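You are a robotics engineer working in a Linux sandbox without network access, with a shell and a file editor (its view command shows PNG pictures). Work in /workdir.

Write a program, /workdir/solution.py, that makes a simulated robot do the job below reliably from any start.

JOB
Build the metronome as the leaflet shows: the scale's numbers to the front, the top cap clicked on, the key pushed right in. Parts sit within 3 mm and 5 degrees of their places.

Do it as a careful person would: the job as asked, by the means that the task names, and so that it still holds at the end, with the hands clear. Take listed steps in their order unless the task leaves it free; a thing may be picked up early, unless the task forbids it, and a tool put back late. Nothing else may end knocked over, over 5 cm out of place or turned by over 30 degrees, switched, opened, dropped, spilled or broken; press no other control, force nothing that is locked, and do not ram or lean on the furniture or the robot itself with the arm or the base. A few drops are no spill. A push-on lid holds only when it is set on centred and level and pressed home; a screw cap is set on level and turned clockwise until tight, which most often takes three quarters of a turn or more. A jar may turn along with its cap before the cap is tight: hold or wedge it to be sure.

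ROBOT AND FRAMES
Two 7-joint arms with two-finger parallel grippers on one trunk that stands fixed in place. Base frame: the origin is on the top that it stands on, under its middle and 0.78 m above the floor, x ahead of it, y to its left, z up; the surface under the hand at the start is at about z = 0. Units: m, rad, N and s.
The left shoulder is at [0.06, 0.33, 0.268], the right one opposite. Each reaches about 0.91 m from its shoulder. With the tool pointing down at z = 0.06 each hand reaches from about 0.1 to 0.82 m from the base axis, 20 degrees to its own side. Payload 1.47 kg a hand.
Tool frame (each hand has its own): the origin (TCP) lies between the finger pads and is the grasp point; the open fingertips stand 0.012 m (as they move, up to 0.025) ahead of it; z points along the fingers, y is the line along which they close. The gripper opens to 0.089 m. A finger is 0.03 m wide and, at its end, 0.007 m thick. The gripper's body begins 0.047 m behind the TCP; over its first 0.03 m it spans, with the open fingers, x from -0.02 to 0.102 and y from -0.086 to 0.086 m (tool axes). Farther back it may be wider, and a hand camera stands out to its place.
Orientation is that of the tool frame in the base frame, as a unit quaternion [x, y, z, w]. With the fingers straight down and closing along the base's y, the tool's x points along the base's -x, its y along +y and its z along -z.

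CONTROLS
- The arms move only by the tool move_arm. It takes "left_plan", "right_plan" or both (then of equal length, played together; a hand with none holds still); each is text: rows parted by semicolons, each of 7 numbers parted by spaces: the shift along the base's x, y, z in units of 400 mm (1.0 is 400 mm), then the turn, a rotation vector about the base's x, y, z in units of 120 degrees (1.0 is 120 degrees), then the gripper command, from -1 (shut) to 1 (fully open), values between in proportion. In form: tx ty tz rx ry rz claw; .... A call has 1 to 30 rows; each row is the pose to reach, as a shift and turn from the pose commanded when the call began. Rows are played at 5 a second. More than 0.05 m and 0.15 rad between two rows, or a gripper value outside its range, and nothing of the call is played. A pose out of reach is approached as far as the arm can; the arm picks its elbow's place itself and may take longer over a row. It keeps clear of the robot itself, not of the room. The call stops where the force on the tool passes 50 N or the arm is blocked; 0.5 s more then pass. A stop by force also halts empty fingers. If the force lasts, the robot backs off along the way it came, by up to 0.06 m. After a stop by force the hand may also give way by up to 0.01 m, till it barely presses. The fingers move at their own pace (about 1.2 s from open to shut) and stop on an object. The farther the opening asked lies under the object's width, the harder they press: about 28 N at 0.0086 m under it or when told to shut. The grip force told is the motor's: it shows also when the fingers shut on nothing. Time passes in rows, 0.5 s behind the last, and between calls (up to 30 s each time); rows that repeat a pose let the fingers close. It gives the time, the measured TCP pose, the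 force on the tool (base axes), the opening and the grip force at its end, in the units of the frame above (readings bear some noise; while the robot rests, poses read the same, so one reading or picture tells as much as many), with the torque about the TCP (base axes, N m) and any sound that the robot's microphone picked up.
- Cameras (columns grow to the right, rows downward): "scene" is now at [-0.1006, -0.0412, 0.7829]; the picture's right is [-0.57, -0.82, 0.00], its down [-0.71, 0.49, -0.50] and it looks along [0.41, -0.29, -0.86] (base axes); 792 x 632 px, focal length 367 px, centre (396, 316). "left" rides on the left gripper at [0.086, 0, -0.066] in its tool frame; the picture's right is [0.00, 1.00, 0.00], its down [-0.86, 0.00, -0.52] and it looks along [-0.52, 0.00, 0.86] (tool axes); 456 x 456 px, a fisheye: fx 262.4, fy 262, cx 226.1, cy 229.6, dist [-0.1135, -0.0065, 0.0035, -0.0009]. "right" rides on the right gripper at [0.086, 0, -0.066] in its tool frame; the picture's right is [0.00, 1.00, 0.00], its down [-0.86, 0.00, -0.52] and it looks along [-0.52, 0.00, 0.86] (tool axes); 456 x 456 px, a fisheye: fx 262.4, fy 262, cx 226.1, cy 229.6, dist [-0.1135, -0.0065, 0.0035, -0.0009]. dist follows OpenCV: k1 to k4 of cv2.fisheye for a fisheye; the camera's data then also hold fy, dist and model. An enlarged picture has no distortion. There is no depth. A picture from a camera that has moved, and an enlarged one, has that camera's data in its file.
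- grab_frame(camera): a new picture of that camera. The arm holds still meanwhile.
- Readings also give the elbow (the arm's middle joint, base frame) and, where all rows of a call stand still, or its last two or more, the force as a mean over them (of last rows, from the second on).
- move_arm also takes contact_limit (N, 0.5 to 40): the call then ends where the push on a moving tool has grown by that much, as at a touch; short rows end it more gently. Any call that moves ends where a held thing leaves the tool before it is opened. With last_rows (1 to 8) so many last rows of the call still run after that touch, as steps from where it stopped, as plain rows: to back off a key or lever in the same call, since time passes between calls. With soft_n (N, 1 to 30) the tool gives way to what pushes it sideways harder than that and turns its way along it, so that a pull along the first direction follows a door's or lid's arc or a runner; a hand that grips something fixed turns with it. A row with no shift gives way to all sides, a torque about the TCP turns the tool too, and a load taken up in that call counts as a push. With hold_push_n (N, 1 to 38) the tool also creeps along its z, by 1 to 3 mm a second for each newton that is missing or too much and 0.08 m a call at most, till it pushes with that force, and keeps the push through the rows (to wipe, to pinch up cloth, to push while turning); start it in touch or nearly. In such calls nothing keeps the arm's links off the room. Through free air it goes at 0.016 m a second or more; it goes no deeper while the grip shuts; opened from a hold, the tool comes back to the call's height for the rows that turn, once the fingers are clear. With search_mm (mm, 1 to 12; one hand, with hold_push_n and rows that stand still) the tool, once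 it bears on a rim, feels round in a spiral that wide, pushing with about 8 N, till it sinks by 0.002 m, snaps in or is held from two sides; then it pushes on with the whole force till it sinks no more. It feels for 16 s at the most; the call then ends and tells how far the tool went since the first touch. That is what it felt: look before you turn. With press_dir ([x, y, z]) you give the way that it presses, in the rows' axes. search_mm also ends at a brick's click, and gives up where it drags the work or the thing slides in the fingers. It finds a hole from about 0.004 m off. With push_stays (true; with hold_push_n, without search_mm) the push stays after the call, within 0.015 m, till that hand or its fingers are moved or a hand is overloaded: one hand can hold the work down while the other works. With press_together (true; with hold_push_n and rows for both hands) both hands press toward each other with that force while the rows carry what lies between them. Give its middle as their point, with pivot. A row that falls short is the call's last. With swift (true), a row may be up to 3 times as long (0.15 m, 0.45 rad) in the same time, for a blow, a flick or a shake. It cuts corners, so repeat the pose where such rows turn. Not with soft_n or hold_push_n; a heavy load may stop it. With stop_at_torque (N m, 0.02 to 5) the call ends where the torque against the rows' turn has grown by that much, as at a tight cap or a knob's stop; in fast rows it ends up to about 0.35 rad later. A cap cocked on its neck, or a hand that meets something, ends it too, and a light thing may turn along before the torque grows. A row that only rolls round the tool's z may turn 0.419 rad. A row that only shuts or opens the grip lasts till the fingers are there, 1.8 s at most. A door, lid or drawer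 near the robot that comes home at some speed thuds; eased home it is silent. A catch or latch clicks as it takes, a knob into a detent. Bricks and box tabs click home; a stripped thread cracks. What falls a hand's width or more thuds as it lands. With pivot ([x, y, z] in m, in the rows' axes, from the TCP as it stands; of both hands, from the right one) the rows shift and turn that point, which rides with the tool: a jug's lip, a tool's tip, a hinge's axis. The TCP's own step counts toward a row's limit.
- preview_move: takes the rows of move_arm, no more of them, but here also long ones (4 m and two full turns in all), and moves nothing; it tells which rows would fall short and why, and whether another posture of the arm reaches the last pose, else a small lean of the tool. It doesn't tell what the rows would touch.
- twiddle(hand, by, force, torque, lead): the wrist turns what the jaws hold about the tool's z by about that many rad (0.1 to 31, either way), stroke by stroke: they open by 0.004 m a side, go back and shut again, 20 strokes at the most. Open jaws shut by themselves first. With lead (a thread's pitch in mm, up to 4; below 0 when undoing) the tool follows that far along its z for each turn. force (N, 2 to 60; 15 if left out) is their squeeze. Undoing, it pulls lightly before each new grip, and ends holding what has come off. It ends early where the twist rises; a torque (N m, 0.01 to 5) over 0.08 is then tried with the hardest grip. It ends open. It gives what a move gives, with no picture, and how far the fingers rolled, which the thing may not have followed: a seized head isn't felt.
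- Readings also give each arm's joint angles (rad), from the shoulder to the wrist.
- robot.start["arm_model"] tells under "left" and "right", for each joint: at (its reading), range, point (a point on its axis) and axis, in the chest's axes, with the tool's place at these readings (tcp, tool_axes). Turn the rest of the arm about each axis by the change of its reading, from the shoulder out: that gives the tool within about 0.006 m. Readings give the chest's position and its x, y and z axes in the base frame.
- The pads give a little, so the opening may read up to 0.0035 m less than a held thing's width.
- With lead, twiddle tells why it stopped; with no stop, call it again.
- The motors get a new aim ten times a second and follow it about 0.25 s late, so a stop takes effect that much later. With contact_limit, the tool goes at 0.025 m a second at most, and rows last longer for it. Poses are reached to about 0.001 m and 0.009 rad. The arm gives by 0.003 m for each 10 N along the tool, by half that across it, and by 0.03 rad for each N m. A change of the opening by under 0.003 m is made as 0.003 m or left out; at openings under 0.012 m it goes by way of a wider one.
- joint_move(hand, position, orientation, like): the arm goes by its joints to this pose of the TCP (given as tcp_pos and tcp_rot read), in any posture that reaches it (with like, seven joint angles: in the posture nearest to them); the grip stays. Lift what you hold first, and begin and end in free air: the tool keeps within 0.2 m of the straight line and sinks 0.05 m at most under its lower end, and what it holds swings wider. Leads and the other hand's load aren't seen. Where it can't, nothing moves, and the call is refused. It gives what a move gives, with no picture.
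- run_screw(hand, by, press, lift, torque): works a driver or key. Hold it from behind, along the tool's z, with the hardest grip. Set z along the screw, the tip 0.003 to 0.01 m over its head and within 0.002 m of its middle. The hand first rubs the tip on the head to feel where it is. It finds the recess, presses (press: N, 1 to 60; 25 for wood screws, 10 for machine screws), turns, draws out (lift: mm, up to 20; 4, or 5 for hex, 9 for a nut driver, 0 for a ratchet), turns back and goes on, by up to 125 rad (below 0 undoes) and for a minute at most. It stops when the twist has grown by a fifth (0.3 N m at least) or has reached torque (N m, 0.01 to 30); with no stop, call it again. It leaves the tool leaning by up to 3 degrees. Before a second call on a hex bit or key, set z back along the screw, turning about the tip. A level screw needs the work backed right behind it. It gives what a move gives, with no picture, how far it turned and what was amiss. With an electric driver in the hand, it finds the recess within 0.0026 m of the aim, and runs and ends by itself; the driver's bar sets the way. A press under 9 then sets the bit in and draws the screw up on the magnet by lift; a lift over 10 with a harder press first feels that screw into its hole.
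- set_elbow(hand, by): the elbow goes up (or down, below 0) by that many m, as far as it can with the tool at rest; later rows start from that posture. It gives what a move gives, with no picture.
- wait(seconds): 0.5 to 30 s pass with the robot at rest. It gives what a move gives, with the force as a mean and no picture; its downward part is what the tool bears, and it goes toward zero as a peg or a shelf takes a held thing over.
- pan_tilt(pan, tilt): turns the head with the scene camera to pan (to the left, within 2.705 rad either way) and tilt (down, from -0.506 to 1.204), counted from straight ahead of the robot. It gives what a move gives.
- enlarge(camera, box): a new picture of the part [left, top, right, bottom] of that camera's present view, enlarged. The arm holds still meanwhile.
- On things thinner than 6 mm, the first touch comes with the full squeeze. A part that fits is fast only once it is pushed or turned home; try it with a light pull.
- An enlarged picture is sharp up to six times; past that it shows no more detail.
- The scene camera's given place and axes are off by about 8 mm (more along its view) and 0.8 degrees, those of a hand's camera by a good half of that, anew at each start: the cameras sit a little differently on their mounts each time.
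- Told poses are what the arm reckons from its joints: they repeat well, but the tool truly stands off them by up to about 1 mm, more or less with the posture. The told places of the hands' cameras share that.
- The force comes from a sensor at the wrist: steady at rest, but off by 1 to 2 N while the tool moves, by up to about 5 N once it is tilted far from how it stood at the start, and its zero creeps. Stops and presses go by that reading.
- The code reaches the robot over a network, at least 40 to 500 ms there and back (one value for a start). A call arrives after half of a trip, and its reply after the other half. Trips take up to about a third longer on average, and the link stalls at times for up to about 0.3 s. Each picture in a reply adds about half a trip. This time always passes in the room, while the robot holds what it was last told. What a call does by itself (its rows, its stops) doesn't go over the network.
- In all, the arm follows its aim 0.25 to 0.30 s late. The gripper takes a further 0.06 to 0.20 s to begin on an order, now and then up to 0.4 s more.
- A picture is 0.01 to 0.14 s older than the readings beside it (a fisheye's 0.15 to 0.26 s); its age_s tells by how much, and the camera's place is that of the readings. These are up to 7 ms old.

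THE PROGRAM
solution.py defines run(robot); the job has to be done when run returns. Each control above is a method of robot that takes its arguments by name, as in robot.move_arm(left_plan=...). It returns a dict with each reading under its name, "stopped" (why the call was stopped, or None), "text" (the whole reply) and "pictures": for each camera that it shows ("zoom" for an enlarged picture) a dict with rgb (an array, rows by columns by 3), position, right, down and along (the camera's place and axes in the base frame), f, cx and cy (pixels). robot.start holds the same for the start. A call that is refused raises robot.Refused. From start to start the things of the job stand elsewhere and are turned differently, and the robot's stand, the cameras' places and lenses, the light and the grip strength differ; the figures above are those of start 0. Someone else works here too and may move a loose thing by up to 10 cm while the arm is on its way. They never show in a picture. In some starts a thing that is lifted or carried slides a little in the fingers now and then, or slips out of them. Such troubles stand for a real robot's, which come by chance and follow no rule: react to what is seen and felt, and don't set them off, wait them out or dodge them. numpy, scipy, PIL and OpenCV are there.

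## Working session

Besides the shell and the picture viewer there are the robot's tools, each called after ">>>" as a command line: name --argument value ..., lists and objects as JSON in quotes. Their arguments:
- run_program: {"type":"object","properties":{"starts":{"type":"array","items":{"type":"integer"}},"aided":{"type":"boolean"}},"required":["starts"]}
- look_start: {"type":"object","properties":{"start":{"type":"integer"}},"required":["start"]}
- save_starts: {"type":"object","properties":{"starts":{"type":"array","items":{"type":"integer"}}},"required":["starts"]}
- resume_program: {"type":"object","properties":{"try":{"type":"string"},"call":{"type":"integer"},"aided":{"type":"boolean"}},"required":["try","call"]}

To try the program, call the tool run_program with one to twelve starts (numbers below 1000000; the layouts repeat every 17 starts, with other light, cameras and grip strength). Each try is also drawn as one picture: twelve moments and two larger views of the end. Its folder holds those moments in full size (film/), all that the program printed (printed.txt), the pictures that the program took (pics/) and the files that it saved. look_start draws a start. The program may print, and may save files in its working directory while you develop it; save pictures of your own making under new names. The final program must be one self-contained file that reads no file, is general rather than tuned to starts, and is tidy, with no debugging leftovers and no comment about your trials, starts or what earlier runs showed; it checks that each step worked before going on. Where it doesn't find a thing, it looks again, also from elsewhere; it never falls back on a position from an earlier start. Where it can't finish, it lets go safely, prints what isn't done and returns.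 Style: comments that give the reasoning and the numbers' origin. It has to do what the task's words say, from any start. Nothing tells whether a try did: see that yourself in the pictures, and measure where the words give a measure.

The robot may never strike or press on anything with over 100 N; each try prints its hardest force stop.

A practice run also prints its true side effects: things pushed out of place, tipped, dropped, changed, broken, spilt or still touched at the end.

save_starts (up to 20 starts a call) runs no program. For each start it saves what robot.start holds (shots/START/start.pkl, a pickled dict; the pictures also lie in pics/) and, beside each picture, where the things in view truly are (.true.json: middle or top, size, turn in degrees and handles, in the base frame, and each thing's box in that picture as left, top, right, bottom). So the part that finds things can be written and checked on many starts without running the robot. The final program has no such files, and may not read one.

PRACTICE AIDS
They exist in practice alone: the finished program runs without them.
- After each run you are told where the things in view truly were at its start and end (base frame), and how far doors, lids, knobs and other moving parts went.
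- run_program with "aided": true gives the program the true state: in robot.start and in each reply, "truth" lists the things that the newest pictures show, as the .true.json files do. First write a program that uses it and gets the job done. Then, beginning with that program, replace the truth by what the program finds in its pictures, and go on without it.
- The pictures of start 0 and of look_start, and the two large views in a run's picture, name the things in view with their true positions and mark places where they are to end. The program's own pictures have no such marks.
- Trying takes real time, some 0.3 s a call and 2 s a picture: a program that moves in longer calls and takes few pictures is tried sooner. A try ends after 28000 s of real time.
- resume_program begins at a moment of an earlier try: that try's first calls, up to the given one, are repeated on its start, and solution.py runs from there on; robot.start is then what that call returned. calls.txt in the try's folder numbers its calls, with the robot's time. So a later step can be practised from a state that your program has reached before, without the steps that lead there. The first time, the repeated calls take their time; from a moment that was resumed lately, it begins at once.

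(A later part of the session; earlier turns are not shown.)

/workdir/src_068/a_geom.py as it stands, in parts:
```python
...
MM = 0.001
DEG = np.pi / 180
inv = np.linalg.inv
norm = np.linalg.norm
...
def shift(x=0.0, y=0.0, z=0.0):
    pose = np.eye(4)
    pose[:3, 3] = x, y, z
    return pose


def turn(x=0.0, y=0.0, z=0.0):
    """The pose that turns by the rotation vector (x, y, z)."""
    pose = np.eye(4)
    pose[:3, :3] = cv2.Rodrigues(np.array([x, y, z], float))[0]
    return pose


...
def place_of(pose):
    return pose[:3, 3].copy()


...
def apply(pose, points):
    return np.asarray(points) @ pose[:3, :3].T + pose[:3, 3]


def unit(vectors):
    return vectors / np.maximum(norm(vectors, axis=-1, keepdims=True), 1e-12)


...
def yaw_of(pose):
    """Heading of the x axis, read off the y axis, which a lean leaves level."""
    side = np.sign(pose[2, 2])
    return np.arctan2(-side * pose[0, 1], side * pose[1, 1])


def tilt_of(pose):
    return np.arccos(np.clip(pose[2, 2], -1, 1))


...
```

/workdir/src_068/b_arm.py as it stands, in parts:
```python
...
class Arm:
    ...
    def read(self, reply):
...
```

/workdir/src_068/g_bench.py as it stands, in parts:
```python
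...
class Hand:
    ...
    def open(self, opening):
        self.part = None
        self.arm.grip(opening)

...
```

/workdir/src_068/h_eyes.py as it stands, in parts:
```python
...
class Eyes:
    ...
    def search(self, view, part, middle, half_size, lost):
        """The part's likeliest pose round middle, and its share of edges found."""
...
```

```bash
cd /workdir && grep -l "stopped on its way" runs/*/printed.txt; python - <<'E'
exec(open('/workdir/dev/lab.py').read())
D=pickle.load(open('/workdir/dev/joints.pkl','rb'))
L=D['068_start1001']
print(L[0][2]['arm_model']['right'])
last=None
for i,(n,k,o) in enumerate(L):
    if 'right_elbow' not in o: continue
    e=np.array(o['right_elbow'])
    if last is None or norm(e-last)>0.04 or n=='set_elbow':
        T=shift(*o['right_tcp_pos']); T[:3,:3]=Rotation.from_quat(o['right_tcp_rot']).as_matrix()
        print(i,n[:3],len(k.get('right_plan','').split(';')),(place_of(T)/MM).round().astype(int),round(yaw_of(T)/DEG),round(180-tilt_of(T)/DEG),'E',(e/MM).round().astype(int),np.array(o['right_joint angles']))
        last=e
E
grep -n "==" runs/068_start1001/notes.txt
```

```text
runs/010_start1/printed.txt
runs/012_start1/printed.txt
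runs/015_start1/printed.txt
runs/022_start2/printed.txt
runs/022_start5/printed.txt
runs/027_start25/printed.txt
runs/038_start37/printed.txt
runs/049_start1023/printed.txt
runs/050_start1048/printed.txt
runs/051_start2010/printed.txt
runs/051_start2013/printed.txt
runs/068_start3007/printed.txt
runs/069_start3013/printed.txt
runs/069_start3016/printed.txt
runs/069_start3017/printed.txt
{'at': [-1.51093, -0.26791, -0.03438, 2.04465, -0.00925, 1.3638, 1.59942], 'range': [[-3.05433, 3.05433], [-2.02458, 2.05949], [-3.05433, 3.05433], [-0.05236, 3.15905], [-3.05433, 3.05433], [-1.65806, 3.10669], [-3.05433, 3.05433]], 'point': [[0.06, -0.33, 0.0], [0.06, -0.33, 0.0], [0.0554, -0.2526, 0.2826], [0.0566, -0.3032, 0.2965], [0.0659, -0.6542, 0.3022], [0.0659, -0.6542, 0.3022], [0.0681, -0.7302, 0.2053]], 'axis': [[0.0, 0.0, 1.0], [0.9982, 0.0598, 0.0], [-0.0158, 0.2642, 0.9643], [0.9996, 0.0267, 0.0091], [0.028, -0.9784, -0.2046], [0.9996, 0.0286, 0.0], [0.0, -0.0009, -1.0]], 'slides': [False, False, False, False, False, False, False], 'tcp': [0.0681, -0.7304, 0.0555], 'tool_axes': [[-1.0, -0.0001, 0.0], [-0.0001, 1.0, -0.0009], [0.0, -0.0009, -1.0]]}
0 sta 1 [  68 -730  324] 180 0 E [  57 -303  564] [-1.51 -0.27 -0.04  2.04 -0.01  1.36  1.6 ]
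5 mov 9 [ 200 -650  330] -130 0 E [  37 -255  555] [-1.23 -0.44  0.06  2.17  0.02  1.41  1.08]
6 mov 12 [ 290 -330  330] -90 20 E [ -99 -137  430] [-0.76 -1.14  0.61  2.43  0.23  1.61  1.17]
8 mov 20 [ 275 -336  266] 70 20 E [-173 -436  420] [ 0.33 -1.19 -0.49  2.73 -0.14  1.4  -1.11]
9 mov 7 [ 271 -338  250] 110 20 E [-116 -498  440] [ 0.62 -1.09 -0.69  2.62 -0.25  1.53 -1.64]
11 mov 9 [ 259 -288  250] 90 10 E [-117 -445  478] [ 0.55 -0.96 -0.11  2.69 -0.24  1.5  -1.05]
13 mov 11 [ 259 -306  250] 30 0 E [-161 -378  461] [ 0.2  -1.04 -0.05  2.73 -0.05  1.45 -0.35]
15 mov 15 [ 268 -321  250] -60 10 E [-127 -267  491] [-0.29 -0.9   0.13  2.66  0.23  1.5   0.8 ]
17 mov 15 [ 260 -306  250] -150 0 E [-122 -139  407] [-0.71 -1.24  0.52  2.69  0.48  1.63  2.12]
21 mov 5 [ 249 -376  324] -120 9 E [-108 -180  462] [-0.65 -1.03  0.32  2.48  0.12  1.67  1.62]
22 mov 5 [ 239 -446  397] -90 18 E [-123 -217  474] [-0.52 -0.98  0.14  2.33 -0.17  1.65  1.11]
25 mov 15 [ 240 -111  304] -90 5 E [-150 -197  432] [-0.41 -1.11  0.79  2.3   0.61  1.76  1.71]
30 mov 5 [ 240 -158  306] -54 8 E [-171 -253  440] [-0.19 -1.09  0.63  2.43  0.43  1.64  1.13]
31 mov 15 [ 239 -298  314] 54 15 E [-176 -462  392] [ 0.46 -1.31 -0.26  2.66 -0.1   1.56 -0.59]
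32 mov 7 [ 239 -345  317] 90 18 E [-135 -523  383] [ 0.68 -1.32 -0.55  2.52 -0.26  1.73 -1.15]
34 mov 12 [ 239 -124  216] 90 18 E [ -50 -507  480] [ 0.95 -0.95 -0.25  2.86  0.02  0.99 -0.8 ]
36 mov 15 [252 -74 134] -14 2 E [ -23 -344  553] [ 0.47 -0.43  0.49  2.71  0.23  0.82  1.02]
37 mov 10 [258 -48  90] -70 6 E [  23 -309  563] [ 0.31 -0.24  0.64  2.71  0.41  0.61  1.82]
40 mov 11 [259 -48  40] -69 6 E [  82 -290  562] [ 0.27 -0.03  0.68  2.73  0.3   0.39  1.88]
45 mov 5 [259 -47 141] -69 6 E [ -17 -325  555] [ 0.33 -0.39  0.59  2.65  0.43  0.82  1.8 ]
46 mov 15 [ 230 -110  141] 0 0 E [ -48 -386  540] [ 0.61 -0.59  0.31  2.81  0.21  0.91  0.74]
47 mov 15 [ 258 -310  100] 0 5 E [-101 -379  514] [ 0.24 -0.77 -0.18  3.04 -0.14  0.96  0.2 ]
53 mov 25 [ 258 -309   56] 0 5 E [ -55 -368  540] [ 0.23 -0.59 -0.2   3.1  -0.16  0.72  0.2 ]
58 mov 6 [ 257 -309  106] 0 5 E [-106 -379  510] [ 0.24 -0.79 -0.17  3.03 -0.13  0.99  0.2 ]
59 mov 15 [ 261 -303  215] -115 2 E [-168 -261  447] [-0.24 -1.1   0.26  2.83  0.27  1.38  1.85]
62 mov 15 [ 260 -310  215] 2 2 E [-147 -408  467] [ 0.32 -1.01 -0.17  2.81 -0.14  1.38  0.22]
63 mov 15 [ 260 -315  215] 120 2 E [ -89 -551  401] [ 0.88 -1.26 -0.54  2.81 -0.55  1.56 -1.39]
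66 mov 9 [ 311 -175  198] 90 2 E [  15 -459  533] [ 1.06 -0.63 -0.47  2.62 -0.28  1.13 -0.77]
75 mov 8 [ 272 -311  222] 45 0 E [-121 -477  453] [ 0.6  -1.06 -0.39  2.78 -0.34  1.4  -0.32]
79 mov 7 [ 256 -312  222] 90 1 E [-105 -534  408] [ 0.8  -1.23 -0.5   2.79 -0.46  1.54 -0.93]
93 mov 15 [ 256 -310  273] -28 1 E [-159 -372  465] [ 0.18 -1.02 -0.05  2.66 -0.04  1.52  0.65]
94 mov 13 [ 257 -309  294] -115 2 E [-157 -246  454] [-0.32 -1.07  0.22  2.6   0.23  1.59  1.8 ]
96 mov 15 [ 257 -309  295] 3 2 E [-140 -417  471] [ 0.37 -1.   -0.16  2.57 -0.12  1.59  0.23]
97 mov 15 [ 256 -310  295] 120 2 E [ -51 -567  410] [ 1.04 -1.23 -0.45  2.56 -0.47  1.76 -1.31]
101 mov 7 [ 266 -310  243] 89 5 E [ -73 -532  442] [ 0.87 -1.1  -0.54  2.65 -0.42  1.59 -0.92]
109 mov 19 [ 256 -309  189] 90 0 E [-104 -536  407] [ 0.79 -1.23 -0.56  2.88 -0.53  1.46 -0.92]
115 mov 15 [ 257 -308  273] -28 1 E [-157 -375  467] [ 0.19 -1.01 -0.06  2.65 -0.04  1.52  0.66]
116 mov 13 [ 256 -308  295] -115 2 E [-159 -253  455] [-0.29 -1.07  0.21  2.6   0.21  1.59  1.82]
118 mov 15 [ 256 -309  295] 3 2 E [-139 -419  471] [ 0.38 -1.   -0.17  2.57 -0.13  1.6   0.24]
119 mov 15 [ 256 -311  295] 120 2 E [ -46 -571  407] [ 1.07 -1.24 -0.46  2.56 -0.48  1.77 -1.29]
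123 mov 15 [ 286 -148  208] 38 2 E [  -4 -438  538] [ 0.94 -0.61 -0.22  2.62 -0.16  1.15  0.17]
124 mov 5 [ 294 -104  201] 15 2 E [  16 -395  555] [ 0.9  -0.44 -0.12  2.54 -0.07  1.08  0.56]
133 mov 10 [ 228 -287  211] 0 0 E [-147 -487  413] [ 0.6  -1.24 -0.25  2.88 -0.24  1.48  0.54]
146 mov 4 [ 227 -311  175] -1 2 E [-175 -474  381] [ 0.48 -1.35 -0.35  3.01 -0.33  1.44  0.46]
152 mov 15 [ 237 -309  292] -92 1 E [-179 -326  445] [-0.01 -1.11  0.05  2.64  0.07  1.61  1.63]
155 mov 15 [ 240 -310  297] 3 2 E [-132 -470  447] [ 0.58 -1.09 -0.26  2.58 -0.21  1.67  0.39]
156 mov 15 [ 239 -310  297] 120 2 E [   7 -605  369] [ 1.29 -1.38 -0.47  2.56 -0.53  1.92 -1.08]
160 mov 14 [ 258 -203   64] 30 0 E [  26 -458  535] [ 1.06 -0.59 -0.65  3.03 -0.57  0.69  0.44]
169 mov 15 [ 229 -314  251] -1 2 E [-129 -529  383] [ 0.74 -1.34 -0.38  2.77 -0.36  1.66  0.62]
190 mov 15 [ 241 -310  297] -115 2 E [-176 -350  448] [ 0.08 -1.1  -0.01  2.62  0.02  1.6   2.09]
193 mov 15 [ 240 -311  297] 2 2 E [ -97 -525  429] [ 0.82 -1.16 -0.37  2.57 -0.32  1.73  0.58]
194 mov 15 [ 240 -312  296] 120 2 E [  72 -620  332] [ 1.52 -1.51 -0.5   2.53 -0.59  2.06 -0.89]
198 mov 15 [ 269 -446  240] 5 0 E [-119 -551  358] [ 0.76 -1.39 -0.75  2.6  -0.76  1.79  0.31]
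207 mov 15 [ 267 -425  398] 38 0 E [ -39 -571  413] [ 1.08 -1.22 -0.52  2.12 -0.57  2.11 -0.1 ]
208 mov 15 [ 254 -329  398] 157 0 E [ 169 -592  357] [ 1.89 -1.43 -0.4   2.12 -0.57  2.35 -1.32]
209 mov 5 [ 253 -310  397] -180 0 E [ 216 -571  347] [ 2.08 -1.47 -0.38  2.11 -0.57  2.4  -1.55]
213 mov 30 [ 252 -310  279] -180 0 E [ 211 -585  241] [ 2.02 -1.82 -0.49  2.5  -0.71  2.37 -1.54]
214 mov 13 [ 252 -309  228] -180 0 E [ 121 -620  243] [ 1.67 -1.8  -0.66  2.68 -0.79  2.15 -1.81]
215 mov 25 [ 252 -310  209] -180 0 E [  80 -627  252] [ 1.52 -1.76 -0.72  2.75 -0.82  2.05 -1.91]
227 mov 15 [ 254 -312  276] 64 1 E [ -68 -557  412] [ 0.96 -1.22 -0.47  2.62 -0.45  1.71 -0.38]
228 mov 15 [ 257 -313  303] -53 1 E [-149 -401  468] [ 0.29 -1.01 -0.13  2.56 -0.09  1.59  1.15]
229 mov 10 [ 258 -314  318] -115 2 E [-160 -312  468] [-0.07 -1.01  0.06  2.53  0.08  1.61  1.97]
231 mov 15 [ 258 -310  317] 3 2 E [-111 -477  463] [ 0.64 -1.03 -0.3   2.49 -0.24  1.68  0.42]
232 mov 15 [ 257 -306  317] 120 2 E [  24 -600  387] [ 1.34 -1.31 -0.5   2.47 -0.54  1.93 -1.09]
235 mov 15 [ 278 -422  265] 11 8 E [-155 -502  382] [ 0.56 -1.32 -0.61  2.65 -0.61  1.59  0.09]
236 mov 15 [ 297 -530  217] -90 18 E [-117 -371  504] [ 0.08 -0.81 -0.52  2.69 -0.73  1.18  1.55]
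239 mov 10 [ 297 -594   76] -60 0 E [ -25 -440  531] [ 0.53 -0.48 -1.43  2.6  -0.73  0.76  0.74]
247 mov 15 [ 257 -376  250] -60 0 E [-165 -408  447] [ 0.26 -1.09 -0.33  2.71 -0.29  1.5   1.18]
268 mov 12 [ 217 -377  407] -115 22 E [-176 -332  449] [-0.06 -1.08 -0.32  2.29  0.1   1.82  1.81]
270 mov 15 [ 214 -312  406] 3 22 E [ -34 -487  503] [ 0.91 -0.82 -0.43  2.08 -0.11  2.15  0.57]
271 mov 15 [ 211 -247  406] 120 22 E [ 115 -536  476] [ 1.76 -0.97 -0.28  2.18 -0.5   2.21 -0.7 ]
274 mov 15 [ 210 -530  171] 99 26 E [-100 -561  169] [ 0.81 -2.   -1.03  2.36 -0.92  2.28 -1.41]
275 mov 8 [ 211 -642   77] 90 45 E [-116 -567  230] [ 0.76 -1.72 -1.48  1.88 -0.93  2.05 -1.84]
286 mov 15 [ 228 -528  281] -14 29 E [-232 -314  324] [-0.16 -1.52 -0.64  2.8  -0.6   1.29 -0.12]
287 mov 13 [ 240 -445  397] -90 18 E [-122 -214  473] [-0.53 -0.99  0.15  2.33 -0.16  1.65  1.1 ]
289 mov 15 [ 240 -111  303] -90 5 E [-151 -199  432] [-0.41 -1.11  0.78  2.31  0.61  1.75  1.71]
292 mov 5 [ 240 -158  307] -54 7 E [-171 -254  440] [-0.19 -1.1   0.63  2.44  0.43  1.63  1.14]
293 mov 15 [ 239 -298  314] 54 15 E [-178 -459  392] [ 0.45 -1.31 -0.26  2.66 -0.1   1.56 -0.6 ]
294 mov 7 [ 239 -344  317] 90 18 E [-136 -521  385] [ 0.67 -1.32 -0.55  2.52 -0.25  1.73 -1.15]
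296 mov 15 [ 213 -622   92] 90 43 E [-130 -559  271] [ 0.7  -1.57 -1.52  2.   -0.84  1.93 -1.85]
309 mov 10 [ 255 -450   66] 90 45 E [-159 -529  235] [ 0.56 -1.67 -1.64  2.53 -0.9   1.64 -1.57]
345 mov 19 [ 254 -393  276] 89 45 E [-137 -552  289] [ 0.69 -1.59 -1.02  2.5  -0.34  1.73 -1.23]
350 mov 15 [ 264 -398  242] 7 10 E [-199 -384  405] [ 0.13 -1.26 -0.38  2.83 -0.34  1.37 -0.1 ]
351 mov 15 [ 274 -402  210] -70 22 E [ -80 -329  531] [-0.14 -0.65 -0.37  2.62  0.06  1.41  0.79]
354 mov 7 [ 238 -402  210] -110 22 E [-145 -248  468] [-0.45 -1.   -0.3   2.84  0.12  1.39  1.29]
358 mov 15 [ 258 -310  318] 3 2 E [-137 -406  478] [ 0.34 -0.96 -0.13  2.49 -0.1   1.65  0.21]
359 mov 15 [ 257 -306  318] 120 2 E [ -52 -555  427] [ 1.03 -1.17 -0.41  2.49 -0.42  1.78 -1.33]
362 mov 9 [ 258 -313  307] 165 3 E [  13 -600  384] [ 1.3  -1.32 -0.56  2.47 -0.52  1.91 -1.92]
365 mov 15 [ 248 -441  297] 48 1 E [-157 -472  415] [ 0.47 -1.2  -0.55  2.51 -0.5   1.74 -0.68]
366 mov 15 [ 239 -560  288] -60 0 E [-126 -342  500] [-0.09 -0.82 -0.58  2.41 -0.41  1.47  0.58]
24:35 == movement 0 False False
37:65 == scale 1 False False
52:100 == scale 1 True False
58:122 == rod 1 False False
74:159 == weight 0 False False
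93:197 == case 1 False False
109:238 == cap 8 False False
122:273 == key 0 False False
133:295 == key 0 False False
```

```bash
cd /workdir && cat src/a_geom.py; grep -n "def surroundings_shape" -A32 src/d_parts.py; cat src/c_shape.py
```

```text
"""Builds the metronome in the leaflet's order with the right arm.

Every part is described by its edges. The hand camera is first calibrated on
the plinth; after that a part is found by fitting its edges to pictures, is
looked at again in the fingers, and is steered onto its seat by what one and
the same picture shows of both. It is lowered under a force limit, and its
place is measured once more after the hand has let go.

Poses are 4 x 4 matrices in the base frame; units are m, rad and N.
"""
from contextlib import suppress
from functools import lru_cache
from itertools import product, zip_longest

import cv2
import numpy as np
from scipy.optimize import least_squares
from scipy.spatial import ConvexHull
from scipy.spatial.distance import cdist
from scipy.spatial.transform import Rotation

MM = 0.001
DEG = np.pi / 180
inv = np.linalg.inv
norm = np.linalg.norm


class Trouble(Exception):
    """A step did not go as it should; it may be tried again."""


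# ------------------------------------------------------------------ geometry

def shift(x=0.0, y=0.0, z=0.0):
    pose = np.eye(4)
    pose[:3, 3] = x, y, z
    return pose


def turn(x=0.0, y=0.0, z=0.0):
    """The pose that turns by the rotation vector (x, y, z)."""
    pose = np.eye(4)
    pose[:3, :3] = cv2.Rodrigues(np.array([x, y, z], float))[0]
    return pose


def headings(degrees):
    return [turn(z=yaw * DEG) for yaw in degrees]


def turn_about(point, yaw):
    return shift(*point) @ turn(z=yaw) @ shift(*-point)


def nudge(six):
    """The pose for three shifts and three turns."""
    pose = turn(*six[3:])
    pose[:3, 3] = six[:3]
    return pose


def place_of(pose):
    return pose[:3, 3].copy()


def turn_of(pose):
    return Rotation.from_matrix(pose[:3, :3]).as_rotvec()


def moved_to(pose, place):
    pose = pose.copy()
    pose[:3, 3] = place
    return pose


def at_height(pose, z):
    return moved_to(pose, (pose[0, 3], pose[1, 3], z))


def apply(pose, points):
    return np.asarray(points) @ pose[:3, :3].T + pose[:3, 3]


def unit(vectors):
    return vectors / np.maximum(norm(vectors, axis=-1, keepdims=True), 1e-12)


def wrap(angle, period=2 * np.pi, middle=0.0):
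    """The angle, changed by whole periods to lie nearest to middle."""
    return (angle - middle + period / 2) % period - period / 2 + middle


def yaw_of(pose):
    """Heading of the x axis, read off the y axis, which a lean leaves level."""
    side = np.sign(pose[2, 2])
    return np.arctan2(-side * pose[0, 1], side * pose[1, 1])


def tilt_of(pose):
    return np.arccos(np.clip(pose[2, 2], -1, 1))


def hand_pose(place, yaw, lean=0.0):
    """Fingers down, with the camera on the side that yaw points to.

    A lean above zero tips the fingers toward the camera's side, so that the
    camera looks more steeply down.
    """
    return shift(*place) @ turn(z=yaw) @ turn(x=np.pi) @ turn(y=lean)
84:def surroundings_shape():
85-    """Where the hand may not go, in the board's frame."""
86-    # The leaflet leans back from just behind the board.
87-    shape = Shape().solid(rectangle((90, 300), (-215, 215), -8) + rectangle((90, 300), (-215, 215), 48)
88-                          + rectangle((280, 300), (-215, 215), 305))
89-    # Other gear stands behind the board, closest at its right end, and under a shelf.
90-    shape.screen((125, 500), (-700, -215), (-8, 125)).screen((200, 500), (215, 700), (-8, 125))
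91-    shape.screen((235, 500), (-700, 700), (-8, 800))
92-    # The left hand watches from high off the board's left end.
93-    shape.screen((-130, 80), (470, 800), (400, 800))
94-    # A lamp's shade hangs over the board's left end.
95-    return shape.barrel((131, 320, 295), (131, 320, 460), 78)
96-
97-
98-def hand_shape(opening):
99-    """What the gripper hides of a picture, in the tool's frame."""
100-    shape = Shape().screen((-30, 30), (-70, 70), (-100, -43))
101-    half, tip = opening / 2 / MM, finger_reach(opening) / MM
102-    for side in (-1, 1):
103-        inner = side * (half - 0.8)
104-        shape.screen((-16, 16), (inner, side * (half + 8)), (tip - 20, tip + 1))
105-        shape.screen((-16, 16), (inner, side * (half + 14)), (tip - 45, tip - 6))
106-        shape.screen((-16, 16), (inner, side * (half + 40)), (-50, tip - 36))
107-    return shape
108-
109-
110-@lru_cache(maxsize=64)
111-def hand_skin(opening):
112-    """Points on the hand's surface, in the tool's frame, for keeping it clear."""
113-    half, tip = opening / 2 / MM, finger_reach(opening) / MM
114-    boxes = [((-26, 26), (-60, 60), (-80, -47), 7),         # body
115-             ((-37, 37), (-63, 63), (-150, -80), 8),
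116-             ((-58, -33), (-18, 18), (-125, -75), 8),       # cable socket


# -------------------------------------------------------------------- shapes

def rectangle(xs, ys, z):
    return [(xs[0], ys[0], z), (xs[1], ys[0], z), (xs[1], ys[1], z), (xs[0], ys[1], z)]


class Shape:
    """A thing's edges, as points with tangents, and the solids that hide them.

    It is built in mm and kept in m.
    """

    def __init__(self, spacing=2.0):
        self.spacing = spacing
        self.edges, self.barrels, self.solids, self.bounds = [], [], [], []
        self.corners = np.zeros((0, 3))

    def line(self, start, end):
        start, end = np.array(start, float), np.array(end, float)
        # A long edge errs as a whole, so it must not outweigh the short ones by much.
        count = int(np.clip(norm(end - start) / self.spacing, 8, 22))
        points = np.linspace(start, end, count + 2)[1:-1]
        self.edges.append(np.c_[points * MM, np.tile(unit(end - start), (len(points), 1))])
        return self

    def loop(self, corners):
        for index, corner in enumerate(corners):
            self.line(corners[index - 1], corner)
        return self

    def circle(self, centre, radius, axis):
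        first = unit(np.cross(axis, np.roll(axis, 1)))
        angles = np.linspace(0, 2 * np.pi, max(int(7 * radius / self.spacing), 20), endpoint=False)
        spokes = np.outer(np.cos(angles), first) + np.outer(np.sin(angles), np.cross(axis, first))
        return np.c_[(centre + radius * spokes) * MM, np.cross(axis, spokes)]

    def ring(self, centre, radius):
        self.edges.append(self.circle(centre, radius, (0, 0, 1)))
        return self

    def solid(self, corners):
        corners = np.array(corners) * MM
        self.corners = np.vstack([self.corners, corners])
        self.bounds.append((corners.min(axis=0), corners.max(axis=0)))
        self.solids.append(np.unique(ConvexHull(corners).equations.round(7), axis=0))
        return self

    def frustum(self, foot, top, with_foot=False):
        for low, high in zip(foot, top):
            self.line(low, high)
        if with_foot:
            self.loop(foot)
        return self.loop(top).solid(foot + top)

    def block(self, xs, ys, zs, with_foot=False):
        return self.frustum(rectangle(xs, ys, zs[0]), rectangle(xs, ys, zs[1]), with_foot)

    def screen(self, xs, ys, zs):
        """A block that only hides."""
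        return self.solid(rectangle(xs, ys, zs[0]) + rectangle(xs, ys, zs[1]))

    def barrel(self, start, end, radius):
        """A cylinder; its two outlines depend on where it is seen from."""
        axis = self.line(start, end).edges.pop()
        self.barrels.append((axis, radius * MM))
        rims = [self.circle(centre, radius, axis[0, 3:])[:, :3] for centre in (start, end)]
        return self.solid(np.vstack(rims) / MM)

    def hides(self, points, eye):
        """Which points a solid hides from the eye (both in the shape's frame)."""
        hidden = np.zeros(len(points), bool)
        for planes in self.solids:
            # The solid is shrunk a little, so that it does not hide its own edges.
            outside = points @ planes[:, :3].T + planes[:, 3] + 0.15 * MM
            rate = (eye - points) @ planes[:, :3].T + 1e-12
            crossing = -outside / rate
            enter = np.where(rate < 0, crossing, 0).max(axis=1)
            leave = np.where(rate > 0, crossing, 1).min(axis=1)
            hidden |= np.maximum(enter, 0) < np.minimum(leave, 1)
        return hidden

    def outline(self, eye):
        """The edge points that the eye sees, each with its tangent."""
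        edges = list(self.edges)
        for axis, radius in self.barrels:
            aside = np.c_[radius * unit(np.cross(axis[:, 3:], eye - axis[:, :3])), 0 * axis[:, 3:]]
            edges += [axis + aside, axis - aside]
        edges = np.vstack(edges)
        return edges[~self.hides(edges[:, :3], eye)]

    def points(self):
        edges = self.edges + [axis for axis, _ in self.barrels]
        return np.vstack([self.corners] + [edge[:, :3] for edge in edges])

    def gap(self, points, enough):
        """How far the nearest of the points is from the shape, up to enough."""
        for planes, (low, high) in zip(self.solids, self.bounds):
            near = points[((points > low - enough) & (points < high + enough)).all(axis=1)]
            if len(near):
                enough = min(enough, (planes[:, :3] @ near.T + planes[:, 3:]).max(axis=0).min())
        return enough
```

```bash
cd /workdir && cat > dev/sw.py <<'E'
exec(open('/workdir/dev/lab.py').read())
D=pickle.load(open('/workdir/dev/joints.pkl','rb'))
M=D['068_start1001'][0][2]['arm_model']['right']; CH=np.array([0,0,0.268])
PT=np.array(M['point'])+CH; AX=unit(np.array(M['axis'])); AT=np.array(M['at']); T0=shift(*(np.array(M['tcp'])+CH)); T0[:3,:3]=np.array(M['tool_axes']).T
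def fk(q):
    T=np.eye(4); P=[];A=[]
    for p,a,d in zip(PT,AX,np.array(q)-AT):
        P.append(apply(T,p)); A.append(T[:3,:3]@a)
        T=T@shift(*p)@turn(*a*d)@shift(*-p)
    return np.array(P),np.array(A),T@T0
def swiv(S,E,W):
    a=unit(W-S); side=unit(np.cross((0,0,1),a)); up=np.cross(a,side)
    return np.arctan2((E-S)@side,(E-S)@up)/DEG
def tool(o):
    T=shift(*o['right_tcp_pos']); T[:3,:3]=Rotation.from_quat(o['right_tcp_rot']).as_matrix(); return T
def phis(o):
    P,A,T=fk(o['right_joint angles']); return swiv(P[0],P[3],P[5]),swiv(P[0],P[3],apply(tool(o),(0,0,-0.247)))
def show(r,a=0,b=9999,d=0.04):
    last=None
    for i,(n,k,o) in enumerate(D[r]):
        if 'right_elbow' not in o or not a<=i<=b: continue
        e=np.array(o['right_elbow'])
        if last is None or norm(e-last)>d or n=='set_elbow':
            T=tool(o); print(i,n[:3],len(k.get('right_plan','').split(';')),(place_of(T)/MM).round().astype(int),round(yaw_of(T)/DEG),round(180-tilt_of(T)/DEG),'E',(e/MM).round().astype(int),np.round(phis(o)),np.array(o['right_joint angles'])); last=e
E
python - <<'E'
exec(open('/workdir/dev/sw.py').read())
import re
for r,L in D.items():
    if r<'022': continue
    for i,(n,k,o) in enumerate(L):
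        t=o.get('text') or ''
        s=o.get('stopped') or ''
        if re.search('right \w+ ?\w* leant',t) or (s and 'force on the tool' not in s and 'left the tool' not in s) or 'out of reach' in t or n=='set_elbow':
            print(r,i,n,o.get('right_elbow'),np.round(phis(o)) if 'right_elbow' in o else o,s[:110],re.findall('.*(?:leant|out of reach|elbow (?:went|rose|is)).*',t)[:1])
E
for s in 3013 3017; do python - <<E
L=[l.split() for l in open('/workdir/runs/069_start$s/calls.txt')]
s=''.join(l[3][0] for l in L); t=[float(l[1]) for l in L]
import re
print($s,[(m.start()+1,t[m.start()]) for m in re.finditer('e',s) if m.start()+1<len(t) and t[m.start()+1]-t[m.start()]>1.0 and s[m.start()+1]=='e'])
E
done
```

```text
022_start0 73 move_arm [-0.1718, -0.3841, 0.4471] [-9. -6.] stopped in row 3 (right hand): it sank and bears again, or is held from two sides; the commanded pose is now t []
022_start11 59 move_arm [-0.1731, -0.3208, 0.4529] [24. 18.] stopped in row 3 (right hand): it sank and bears again, or is held from two sides; the commanded pose is now t []
022_start12 63 move_arm [-0.1168, -0.5161, 0.4179] [-46. -35.] stopped in row 3 (right hand): it sank and bears again, or is held from two sides; the commanded pose is now t []
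022_start13 70 move_arm [-0.1409, -0.4649, 0.4409] [-30. -22.] stopped in row 3 (right hand): it sank and bears again, or is held from two sides; the commanded pose is now t []
022_start14 123 move_arm [-0.2039, -0.3261, 0.406] [9. 6.] stopped in row 3 (right hand): it sank and bears again, or is held from two sides; the commanded pose is now t []
022_start15 57 move_arm [-0.1729, -0.372, 0.448] [-5. -4.] stopped in row 3 (right hand): it sank and bears again, or is held from two sides; the commanded pose is now t []
022_start16 58 move_arm [-0.1728, -0.319, 0.4531] [-8. -6.] stopped in row 3 (right hand): it sank and bears again, or is held from two sides; the commanded pose is now t []
022_start2 65 move_arm [-0.1198, -0.5521, 0.351] [-72. -58.] stopped in row 3 (right hand): it sank and bears again, or is held from two sides; the commanded pose is now t []
022_start2 272 move_arm [-0.1861, -0.2741, 0.4261] [15.  9.]  ['right hand out of reach, approached as far as the arm can: row 9 (row 9: joint 3, 7 at its end (1 is at the shoulder); short by 0.008 m and 0.052 rad)']
022_start2 283 move_arm [-0.1428, -0.256, 0.4728] [9. 6.]  ['right hand out of reach, approached as far as the arm can: row 12 (row 12: joint 3, 7 at its end (1 is at the shoulder); short by 0.004 m and 0.14 rad)']
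022_start2 294 move_arm [-0.142, -0.256, 0.473] [9. 6.]  ['right hand out of reach, approached as far as the arm can: row 12 (row 12: joint 3, 7 at its end (1 is at the shoulder); short by 0.004 m and 0.14 rad)']
022_start2 305 move_arm [-0.1441, -0.2571, 0.4721] [9. 6.]  ['right hand out of reach, approached as far as the arm can: row 12 (row 12: joint 3, 7 at its end (1 is at the shoulder); short by 0.004 m and 0.14 rad)']
022_start2 316 move_arm [-0.143, -0.258, 0.4739] [9. 6.]  ['right hand out of reach, approached as far as the arm can: row 12 (row 12: joint 3, 7 at its end (1 is at the shoulder); short by 0.004 m and 0.14 rad)']
022_start2 327 move_arm [-0.1421, -0.2569, 0.4739] [8. 6.]  ['right hand out of reach, approached as far as the arm can: row 12 (row 12: joint 3, 7 at its end (1 is at the shoulder); short by 0.004 m and 0.14 rad)']
023_start0 78 move_arm [-0.144, -0.4761, 0.4281] [-33. -23.] stopped in row 3 (right hand): it sank and bears again, or is held from two sides; the commanded pose is now t []
023_start11 59 move_arm [-0.1691, -0.3219, 0.458] [24. 18.] stopped in row 3 (right hand): it sank and bears again, or is held from two sides; the commanded pose is now t []
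023_start14 71 move_arm [-0.135, -0.4871, 0.4291] [-37. -27.] stopped in row 3 (right hand): it sank and bears again, or is held from two sides; the commanded pose is now t []
023_start2 81 move_arm [-0.163, -0.438, 0.433] [-38. -29.] stopped in row 3 (right hand): it sank and bears again, or is held from two sides; the commanded pose is now t []
023_start5 89 move_arm [-0.095, -0.173, 0.4681] [23. 17.] stopped in row 3 (right hand): it sank and bears again, or is held from two sides; the commanded pose is now t []
025_start0 64 move_arm [-0.172, -0.4069, 0.439] [-13.  -9.] stopped in row 3 (right hand): it sank and bears again, or is held from two sides; the commanded pose is now t []
025_start11 65 move_arm [-0.163, -0.3299, 0.4649] [19. 14.] stopped in row 3 (right hand): it sank and bears again, or is held from two sides; the commanded pose is now t []
025_start5 63 move_arm [-0.1001, -0.1618, 0.4541] [26. 20.] stopped in row 3 (right hand): it sank and bears again, or is held from two sides; the commanded pose is now t []
025_start9 78 move_arm [-0.161, -0.417, 0.4481] [-15. -11.] stopped in row 3 (right hand): it sank and bears again, or is held from two sides; the commanded pose is now t []
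025_start9 112 move_arm [-0.1951, -0.2609, 0.406] [32. 22.] stopped in row 3 (right hand): it sank and bears again, or is held from two sides; the commanded pose is now t []
027_start20 74 move_arm [-0.0939, -0.1718, 0.468] [23. 18.] stopped in row 3 (right hand): it sank and bears again, or is held from two sides; the commanded pose is now t []
027_start23 97 move_arm [-0.1709, -0.387, 0.447] [-8. -5.] stopped in row 3 (right hand): it sank and bears again, or is held from two sides; the commanded pose is now t []
027_start24 83 move_arm [0.0029, -0.045, 0.3332] [91. 77.]  ["right hand out of reach, approached as far as the arm can: row 1 (row 1: the arm would meet the robot's body; short by 0.004 m and 0.0 rad)"]
027_start24 283 move_arm [-0.173, -0.512, 0.236] [-95. -96.] stopped in row 3 (right hand): it sank and bears again, or is held from two sides; the commanded pose is now t []
027_start25 74 move_arm [-0.1761, -0.335, 0.449] [6. 4.] stopped in row 3 (right hand): it sank and bears again, or is held from two sides; the commanded pose is now t []
027_start25 91 move_arm [0.102, -0.047, 0.185] [144. 130.]  ["right hand out of reach, approached as far as the arm can: row 11 (row 11: the arm would meet the robot's body; short by 0.013 m and 0.122 rad)"]
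028_start25 1 set_elbow [-0.034, -0.0718, 0.3838] [83. 64.]  ['right hand out of reach, approached as far as the arm can: row 1']
028_start25 2 set_elbow [-0.0331, -0.0721, 0.3839] [83. 64.]  ['right hand out of reach, approached as far as the arm can: row 1']
028_start25 3 set_elbow [-0.0331, -0.0721, 0.3839] [83. 64.]  ['right hand out of reach, approached as far as the arm can: row 1']
030_start26 99 move_arm [-0.1581, -0.461, 0.4217] [-32. -23.] stopped in row 3 (right hand): it sank and bears again, or is held from two sides; the commanded pose is now t []
030_start27 69 move_arm [-0.1629, -0.409, 0.4479] [-13.  -9.] stopped in row 3 (right hand): it sank and bears again, or is held from two sides; the commanded pose is now t []
033_start2 87 move_arm [-0.136, -0.528, 0.373] [-64. -50.] stopped in row 3 (right hand): it sank and bears again, or is held from two sides; the commanded pose is now t []
035_start0 70 move_arm [-0.09, -0.5567, 0.388] [-57. -43.] stopped in row 3 (right hand): it sank and bears again, or is held from two sides; the commanded pose is now t []
037_start11 101 move_arm [-0.1389, -0.4309, 0.465] [-6. -5.] stopped in row 3 (right hand): it sank and bears again, or is held from two sides; the commanded pose is now t []
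037_start14 100 move_arm [-0.132, -0.4921, 0.4289] [-37. -27.] stopped in row 3 (right hand): it sank and bears again, or is held from two sides; the commanded pose is now t []
037_start8 115 move_arm [-0.082, -0.567, 0.3778] [-62. -48.] stopped in row 3 (right hand): it sank and bears again, or is held from two sides; the commanded pose is now t []
038_start34 69 move_arm [-0.0939, -0.546, 0.402] [-54. -42.] stopped in row 3 (right hand): it sank and bears again, or is held from two sides; the commanded pose is now t []
038_start35 110 move_arm [-0.0821, -0.558, 0.3971] [-56. -44.] stopped in row 3 (right hand): it sank and bears again, or is held from two sides; the commanded pose is now t []
038_start36 73 move_arm [-0.1068, -0.5652, 0.341] [-76. -61.] stopped in row 3 (right hand): it sank and bears again, or is held from two sides; the commanded pose is now t []
038_start37 78 move_arm [-0.1767, -0.3509, 0.4471] [33. 25.] stopped in row 6 (right hand): the force on the tool passed its limit at 79 N (the readings are from after the ['the right upper arm leant on something, up to 16 N']
038_start37 79 move_arm [-0.175, -0.35, 0.4491] [33. 25.]  ['the right upper arm leant on something, up to 5 N']
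038_start37 80 move_arm [-0.17, -0.3501, 0.4559] [31. 23.] stopped in row 4 (right hand): the force on the tool changed by as much as was asked; the commanded pose now l ['the right upper arm leant on something, up to 8 N']
038_start37 81 move_arm [-0.17, -0.3432, 0.4561] [28. 21.] stopped in row 3 (right hand): the force on the tool passed its limit at 79 N (the readings are from after the ['the right upper arm leant on something, up to 17 N']
038_start37 82 move_arm [-0.1709, -0.343, 0.4552] [29. 22.]  ['the right upper arm leant on something, up to 10 N']
038_start37 83 move_arm [-0.1548, -0.3428, 0.4731] [25. 19.] stopped in row 4 (right hand): the force on the tool changed by as much as was asked; the commanded pose now l ['the right upper arm leant on something, up to 11 N']
038_start37 84 move_arm [-0.1518, -0.336, 0.476] [24. 18.] stopped in row 3 (right hand): the force on the tool passed its limit at 64 N (the readings are from after the ['the right upper arm leant on something, up to 19 N']
038_start37 85 move_arm [-0.142, -0.336, 0.4871] [22. 17.]  ['the right upper arm leant on something, up to 8 N']
038_start37 86 move_arm [-0.1472, -0.337, 0.482] [22. 17.] stopped in row 4 (right hand): the force on the tool changed by as much as was asked; the commanded pose now l ['the right upper arm leant on something, up to 10 N']
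038_start37 87 move_arm [-0.1438, -0.339, 0.4848] [21. 16.] stopped in row 4 (right hand): the force on the tool passed its limit at 72 N (the readings are from after the ['the right upper arm leant on something, up to 22 N']
038_start37 88 move_arm [-0.137, -0.339, 0.4909] [20. 15.]  ['the right upper arm leant on something, up to 8 N']
038_start37 89 move_arm [-0.1319, -0.3419, 0.495] [18. 13.] stopped in row 3 (right hand): the force on the tool changed by as much as was asked; the commanded pose now l ['the right upper arm leant on something, up to 12 N']
038_start37 90 move_arm [-0.134, -0.338, 0.4942] [17. 12.] stopped in row 3 (right hand): the force on the tool passed its limit at 77 N (the readings are from after the ['the right upper arm leant on something, up to 26 N']
038_start37 91 move_arm [-0.1221, -0.34, 0.503] [15. 11.]  ['the right upper arm leant on something, up to 11 N']
038_start37 92 move_arm [-0.1239, -0.341, 0.502] [15. 11.] stopped in row 4 (right hand): the force on the tool changed by as much as was asked; the commanded pose now l ['the right upper arm leant on something, up to 12 N']
038_start37 93 move_arm [-0.1241, -0.3361, 0.5019] [14. 10.] stopped in row 3 (right hand): the force on the tool passed its limit at 79 N (the readings are from after the ['the right upper arm leant on something, up to 27 N']
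038_start37 94 move_arm [-0.126, -0.3359, 0.5002] [14. 10.]  ['the right upper arm leant on something, up to 11 N']
038_start37 95 move_arm [-0.108, -0.339, 0.5139] [12.  8.] stopped in row 5 (right hand): the force on the tool changed by as much as was asked; the commanded pose now l ['the right upper arm leant on something, up to 12 N']
038_start37 96 move_arm [-0.108, -0.337, 0.5139] [11.  8.] stopped in row 3 (right hand): the force on the tool passed its limit at 63 N (the readings are from after the ['the right upper arm leant on something, up to 20 N']
038_start37 97 move_arm [-0.1, -0.337, 0.5191] [10.  8.]  ['the right upper arm leant on something, up to 10 N']
038_start37 98 move_arm [-0.0902, -0.3381, 0.525] [10.  7.] stopped in row 2 (right hand): the force on the tool changed by as much as was asked; the commanded pose now l ['the right upper arm leant on something, up to 12 N']
038_start37 99 move_arm [-0.0971, -0.337, 0.521] [9. 6.] stopped in row 5 (right hand): the force on the tool passed its limit at 79 N (the readings are from after the ['the right upper arm leant on something, up to 23 N']
038_start37 100 move_arm [-0.0971, -0.337, 0.521] [9. 6.]  ['the right upper arm leant on something, up to 11 N']
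038_start37 101 move_arm [-0.089, -0.339, 0.5261] [8. 6.] stopped in row 5 (right hand): the force on the tool changed by as much as was asked; the commanded pose now l ['the right upper arm leant on something, up to 12 N']
038_start37 102 move_arm [-0.085, -0.339, 0.528] [6. 4.] stopped in row 3 (right hand): the force on the tool passed its limit at 65 N (the readings are from after the ['the right upper arm leant on something, up to 21 N']
038_start37 103 move_arm [-0.0831, -0.338, 0.529] [6. 4.]  ['the right upper arm leant on something, up to 11 N']
038_start37 104 move_arm [-0.0743, -0.3399, 0.5339] [5. 4.] stopped in row 5 (right hand): the force on the tool changed by as much as was asked; the commanded pose now l ['the right upper arm leant on something, up to 11 N']
038_start38 85 move_arm [-0.086, -0.5619, 0.384] [-60. -46.] stopped in row 3 (right hand): it sank and bears again, or is held from two sides; the commanded pose is now t []
038_start39 72 move_arm [-0.1579, -0.2751, 0.463] [-7. -5.] stopped in row 3 (right hand): it sank and bears again, or is held from two sides; the commanded pose is now t []
038_start40 105 move_arm [-0.1537, -0.435, 0.4461] [-21. -15.] stopped in row 3 (right hand): it sank and bears again, or is held from two sides; the commanded pose is now t []
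038_start43 106 move_arm [-0.113, -0.5241, 0.413] [-48. -36.] stopped in row 3 (right hand): it sank and bears again, or is held from two sides; the commanded pose is now t []
038_start45 69 move_arm [-0.1039, -0.495, 0.4538] [-27. -20.] stopped in row 3 (right hand): it sank and bears again, or is held from two sides; the commanded pose is now t []
046_start147 71 move_arm [-0.0692, -0.54, 0.435] [-40. -31.] stopped in row 3 (right hand): it sank and bears again, or is held from two sides; the commanded pose is now t []
046_start232 94 move_arm [-0.1479, -0.3979, 0.4698] [1. 1.] stopped in row 3 (right hand): it sank and bears again, or is held from two sides; the commanded pose is now t []
046_start261 71 move_arm [-0.091, -0.5551, 0.392] [-58. -45.] stopped in row 3 (right hand): it sank and bears again, or is held from two sides; the commanded pose is now t []
046_start326 77 move_arm [-0.17, -0.3489, 0.4562] [-26. -20.] stopped in row 3 (right hand): it sank and bears again, or is held from two sides; the commanded pose is now t []
046_start37 96 move_arm [-0.133, -0.2269, 0.47] [8. 6.] stopped in row 3 (right hand): it sank and bears again, or is held from two sides; the commanded pose is now t []
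046_start572 71 move_arm [-0.085, -0.5271, 0.4368] [-39. -30.] stopped in row 3 (right hand): it sank and bears again, or is held from two sides; the commanded pose is now t []
048_start1012 85 move_arm [-0.11, -0.5219, 0.418] [-47. -36.] stopped in row 3 (right hand): it sank and bears again, or is held from two sides; the commanded pose is now t []
048_start1014 71 move_arm [-0.103, -0.4899, 0.459] [-25. -18.] stopped in row 3 (right hand): it sank and bears again, or is held from two sides; the commanded pose is now t []
048_start1016 73 move_arm [-0.1091, -0.5371, 0.3999] [-51. -39.] stopped in row 3 (right hand): it sank and bears again, or is held from two sides; the commanded pose is now t []
049_start1010 70 move_arm [-0.1129, -0.5248, 0.4121] [-49. -38.] stopped in row 3 (right hand): it sank and bears again, or is held from two sides; the commanded pose is now t []
049_start1023 709 move_arm [0.248, -0.1489, 0.4111] [72. 65.] stopped in row 26 (right hand): the arm was blocked (upper arm on something outside); the commanded pose is no ['the right upper arm leant on something, up to 34 N']
049_start1023 712 move_arm [0.2469, -0.141, 0.4029] [85. 71.] stopped in row 7 (right hand): the arm was blocked (upper arm on something outside); the commanded pose is now ['the right upper arm leant on something, up to 45 N']
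049_start1031 78 move_arm [-0.136, -0.426, 0.4698] [-6. -4.] stopped in row 3 (right hand): it sank and bears again, or is held from two sides; the commanded pose is now t []
050_start1010 71 move_arm [-0.1138, -0.527, 0.4068] [-50. -38.] stopped in row 3 (right hand): it sank and bears again, or is held from two sides; the commanded pose is now t []
050_start1010 370 set_elbow [0.0539, -0.2321, 0.549] [9. 8.]  ['right hand out of reach, approached as far as the arm can: row 1']
050_start1031 71 move_arm [-0.104, -0.4831, 0.464] [-23. -17.] stopped in row 3 (right hand): it sank and bears again, or is held from two sides; the commanded pose is now t []
052_start2013 87 move_arm [-0.141, -0.472, 0.435] [-34. -25.] stopped in row 3 (right hand): it sank and bears again, or is held from two sides; the commanded pose is now t []
066_start3007 96 set_elbow [-0.113, -0.1978, 0.4721] [27. 18.]  ['right hand out of reach, approached as far as the arm can: row 1']
068_start1001 82 move_arm [-0.1061, -0.5329, 0.4089] [-51. -39.] stopped in row 3 (right hand): it sank and bears again, or is held from two sides; the commanded pose is now t []
068_start1031 318 set_elbow [-0.0672, -0.1471, 0.4661] [19. 15.]  ['right hand out of reach, approached as far as the arm can: row 1']
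068_start1031 361 set_elbow [-0.1039, -0.236, 0.4981] [14. 14.]  ['right hand out of reach, approached as far as the arm can: row 1']
068_start1048 323 set_elbow [-0.0701, -0.1139, 0.4262] [19. 13.]  ['right hand out of reach, approached as far as the arm can: row 1']
068_start1048 326 set_elbow [-0.106, -0.1412, 0.427] [5. 4.]  ['right hand out of reach, approached as far as the arm can: row 1']
068_start3002 79 move_arm [-0.122, -0.5121, 0.4172] [-44. -32.] stopped in row 3 (right hand): it sank and bears again, or is held from two sides; the commanded pose is now t []
068_start3002 354 set_elbow [-0.123, -0.377, 0.498] [23. 17.]  ['right hand out of reach, approached as far as the arm can: row 1']
068_start3007 204 move_arm [-0.1021, -0.5339, 0.4109] [-51. -39.] stopped in row 3 (right hand): it sank and bears again, or is held from two sides; the commanded pose is now t []
3013 [(225, 470.1)]
3017 [(177, 363.4), (214, 451.5), (285, 630.9), (339, 848.3), (386, 996.3)]<stdin>:8: SyntaxWarning: invalid escape sequence '\w'
```

```bash
cd /workdir && python - <<'E'
exec(open('/workdir/dev/sw.py').read())
for r,L in D.items():
    for i,(n,k,o) in enumerate(L):
        if n in('set_elbow','joint_move'):
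            j=max(j for j in range(i) if 'right_elbow' in L[j][2]); b=L[j][2]
            if 'refused' in o: print(r,i,n,o); continue
            print(r,i,n,k.get('by'),np.round(phis(b)),'->',np.round(phis(o)),b['right_elbow'][2],o['right_elbow'][2],'dt %.1f'%(o['t']-b['t']),six(inv(tool(b))@tool(o)))
print(D['068_start3002'][354][2]['text'][-700:])
E
cat dev/x_elbow.py; grep -n "TROUBLE.*way" -B3 runs/068_start3007/notes.txt runs/050_start1048/notes.txt | cut -c1-250
```

```text
014_start1 30 set_elbow -0.04 [23. 18.] -> [-43. -35.] 0.489 0.4519 dt 2.0 [ 0.2  -0.4   0.3   0.11 -0.11 -0.  ]
014_start1 31 set_elbow -0.04 [-43. -35.] -> [-55. -47.] 0.4519 0.411 dt 1.0 [-0.   0.1 -0.2 -0.  -0.  -0. ]
014_start1 32 set_elbow -0.04 [-55. -47.] -> [-66. -58.] 0.411 0.372 dt 1.1 [-0.1  -0.1   0.   -0.    0.11 -0.11]
015_start1 30 set_elbow -0.04 [22. 17.] -> [22. 17.] 0.488 0.488 dt 1.0 [ 0.1  0.  -0.1  0.  -0.  -0. ]
015_start1 31 set_elbow -0.04 [22. 17.] -> [22. 17.] 0.488 0.488 dt 0.9 [-0.1 -0.  -0.   0.  -0.  -0. ]
015_start1 32 set_elbow -0.04 [22. 17.] -> [22. 17.] 0.488 0.488 dt 1.0 [-0. -0.  0.  0. -0. -0.]
015_start1 43 set_elbow -0.04 [21. 15.] -> [21. 15.] 0.4869 0.4869 dt 1.0 [ 0.1  -0.1  -0.2   0.   -0.   -0.11]
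015_start1 44 set_elbow -0.04 [21. 15.] -> [21. 15.] 0.4869 0.4869 dt 0.9 [-0.1 -0.   0.1  0.  -0.   0. ]
015_start1 45 set_elbow -0.04 [21. 15.] -> [21. 15.] 0.4869 0.4869 dt 0.9 [ 0.  0.  0.  0. -0.  0.]
023_start16 277 joint_move {'refused': 'it found no way there; nothing moved'}
023_start2 328 joint_move {'refused': 'it found no way there; nothing moved'}
023_start5 337 joint_move {'refused': 'it found no way there; nothing moved'}
028_start25 1 set_elbow 0.1 [90. 70.] -> [83. 64.] 0.3701 0.3838 dt 1.1 [ 0.   0.   0.1 -0.   0.  -0. ]
028_start25 2 set_elbow 0.1 [83. 64.] -> [83. 64.] 0.3838 0.3839 dt 1.0 [ 0.   0.   0.1 -0.   0.  -0. ]
028_start25 3 set_elbow 0.3 [83. 64.] -> [83. 64.] 0.3839 0.3839 dt 1.0 [ 0.  0.  0. -0.  0. -0.]
050_start1010 370 set_elbow 0.2 [24. 21.] -> [9. 8.] 0.5319 0.549 dt 1.3 [-0.5  -0.39  1.15 -0.44 -0.02 -0.2 ]
066_start3007 96 set_elbow 0.2 [57. 40.] -> [27. 18.] 0.4469 0.4721 dt 1.5 [-0.44 -0.1   0.07  0.11 -0.08 -0.15]
068_start1031 318 set_elbow 0.2 [32. 25.] -> [19. 15.] 0.452 0.4661 dt 1.1 [-0.31  0.1   0.07  0.01 -0.16 -0.16]
068_start1031 361 set_elbow 0.2 [53. 46.] -> [14. 14.] 0.4233 0.4981 dt 1.5 [ 0.22 -0.1  -0.35  0.16 -0.16  0.02]
068_start1048 323 set_elbow 0.2 [27. 18.] -> [19. 13.] 0.421 0.4262 dt 0.9 [-0.21  0.    0.08  0.    0.    0.  ]
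068_start1048 326 set_elbow 0.2 [17. 12.] -> [5. 4.] 0.422 0.427 dt 1.5 [ 0.01 -0.1  -0.1   0.    0.    0.  ]
068_start3002 354 set_elbow 0.2 [94. 78.] -> [23. 17.] 0.3811 0.498 dt 1.8 [ 0.86  0.6   0.34  0.08 -0.24  0.01]
]
left_wrist_torque: [-0.03, 0.15, -0.1]
left_opening: 0.0
left_grip_force: 17.9
left_joint angles: [0.449, -0.949, -0.258, 2.257, 0.377, 1.632, -2.803]
left_elbow: [-0.1218, 0.433, 0.4799]
right_tcp_pos: [0.2379, -0.2169, 0.3488]
right_tcp_rot: [-0.704, 0.706, -0.054, -0.054]
right_force: [0.2, 0.1, 0.1]
right_wrist_torque: [-0.01, 0.02, 0.0]
right_opening: 0.0888
right_grip_force: 0.1
right_joint angles: [0.312, -0.862, 0.225, 2.349, 0.033, 1.71, 2.032]
right_elbow: [-0.123, -0.377, 0.498]
right hand out of reach, approached as far as the arm can: row 1
chest position: [-0.0, 0.0, 0.2681]
chest axes: [[1.0, 0.0001, 0.0], [-0.0001, 1.0, 0.0], [0.0, 0.0, 1.0]]
head pan, tilt: [-0.562, 1.035]

def run(robot):
    r=robot.start
    def show(r): print(r['t'],r['right_elbow'],r['right_joint angles'],r['right_tcp_pos'],r['right_tcp_rot'],r['stopped'],[l for l in r['text'].split('\n') if 'elbow' in l and '_elbow:' not in l])
    show(r)
    for by in (0.1,0.1,0.3):
        try: show(robot.set_elbow(hand='right',by=by))
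        except robot.Refused as e: print(e)
    show(robot.move_arm(right_plan='0 0 0 0 0 0 1;0 0 0 0 0 0 1'))
runs/068_start3007/notes.txt-186-557 TROUBLE the key slipped out of the fingers
runs/068_start3007/notes.txt-187-560 DROP [217.5 -619.5 137.0 -122.8 -83.7 -45.8]
runs/068_start3007/notes.txt-188-563 stop the held thing left the tool
runs/068_start3007/notes.txt:189:563 TROUBLE the arm was stopped on its way
--
runs/050_start1048/notes.txt-122-257 TROUBLE the key slipped out of the fingers
runs/050_start1048/notes.txt-123-260 DROP [213.3 -578.3 146.1 -116.1 -90.3 -45.2]
runs/050_start1048/notes.txt-124-263 stop the held thing left the tool
runs/050_start1048/notes.txt:125:263 TROUBLE the arm was stopped on its way
```

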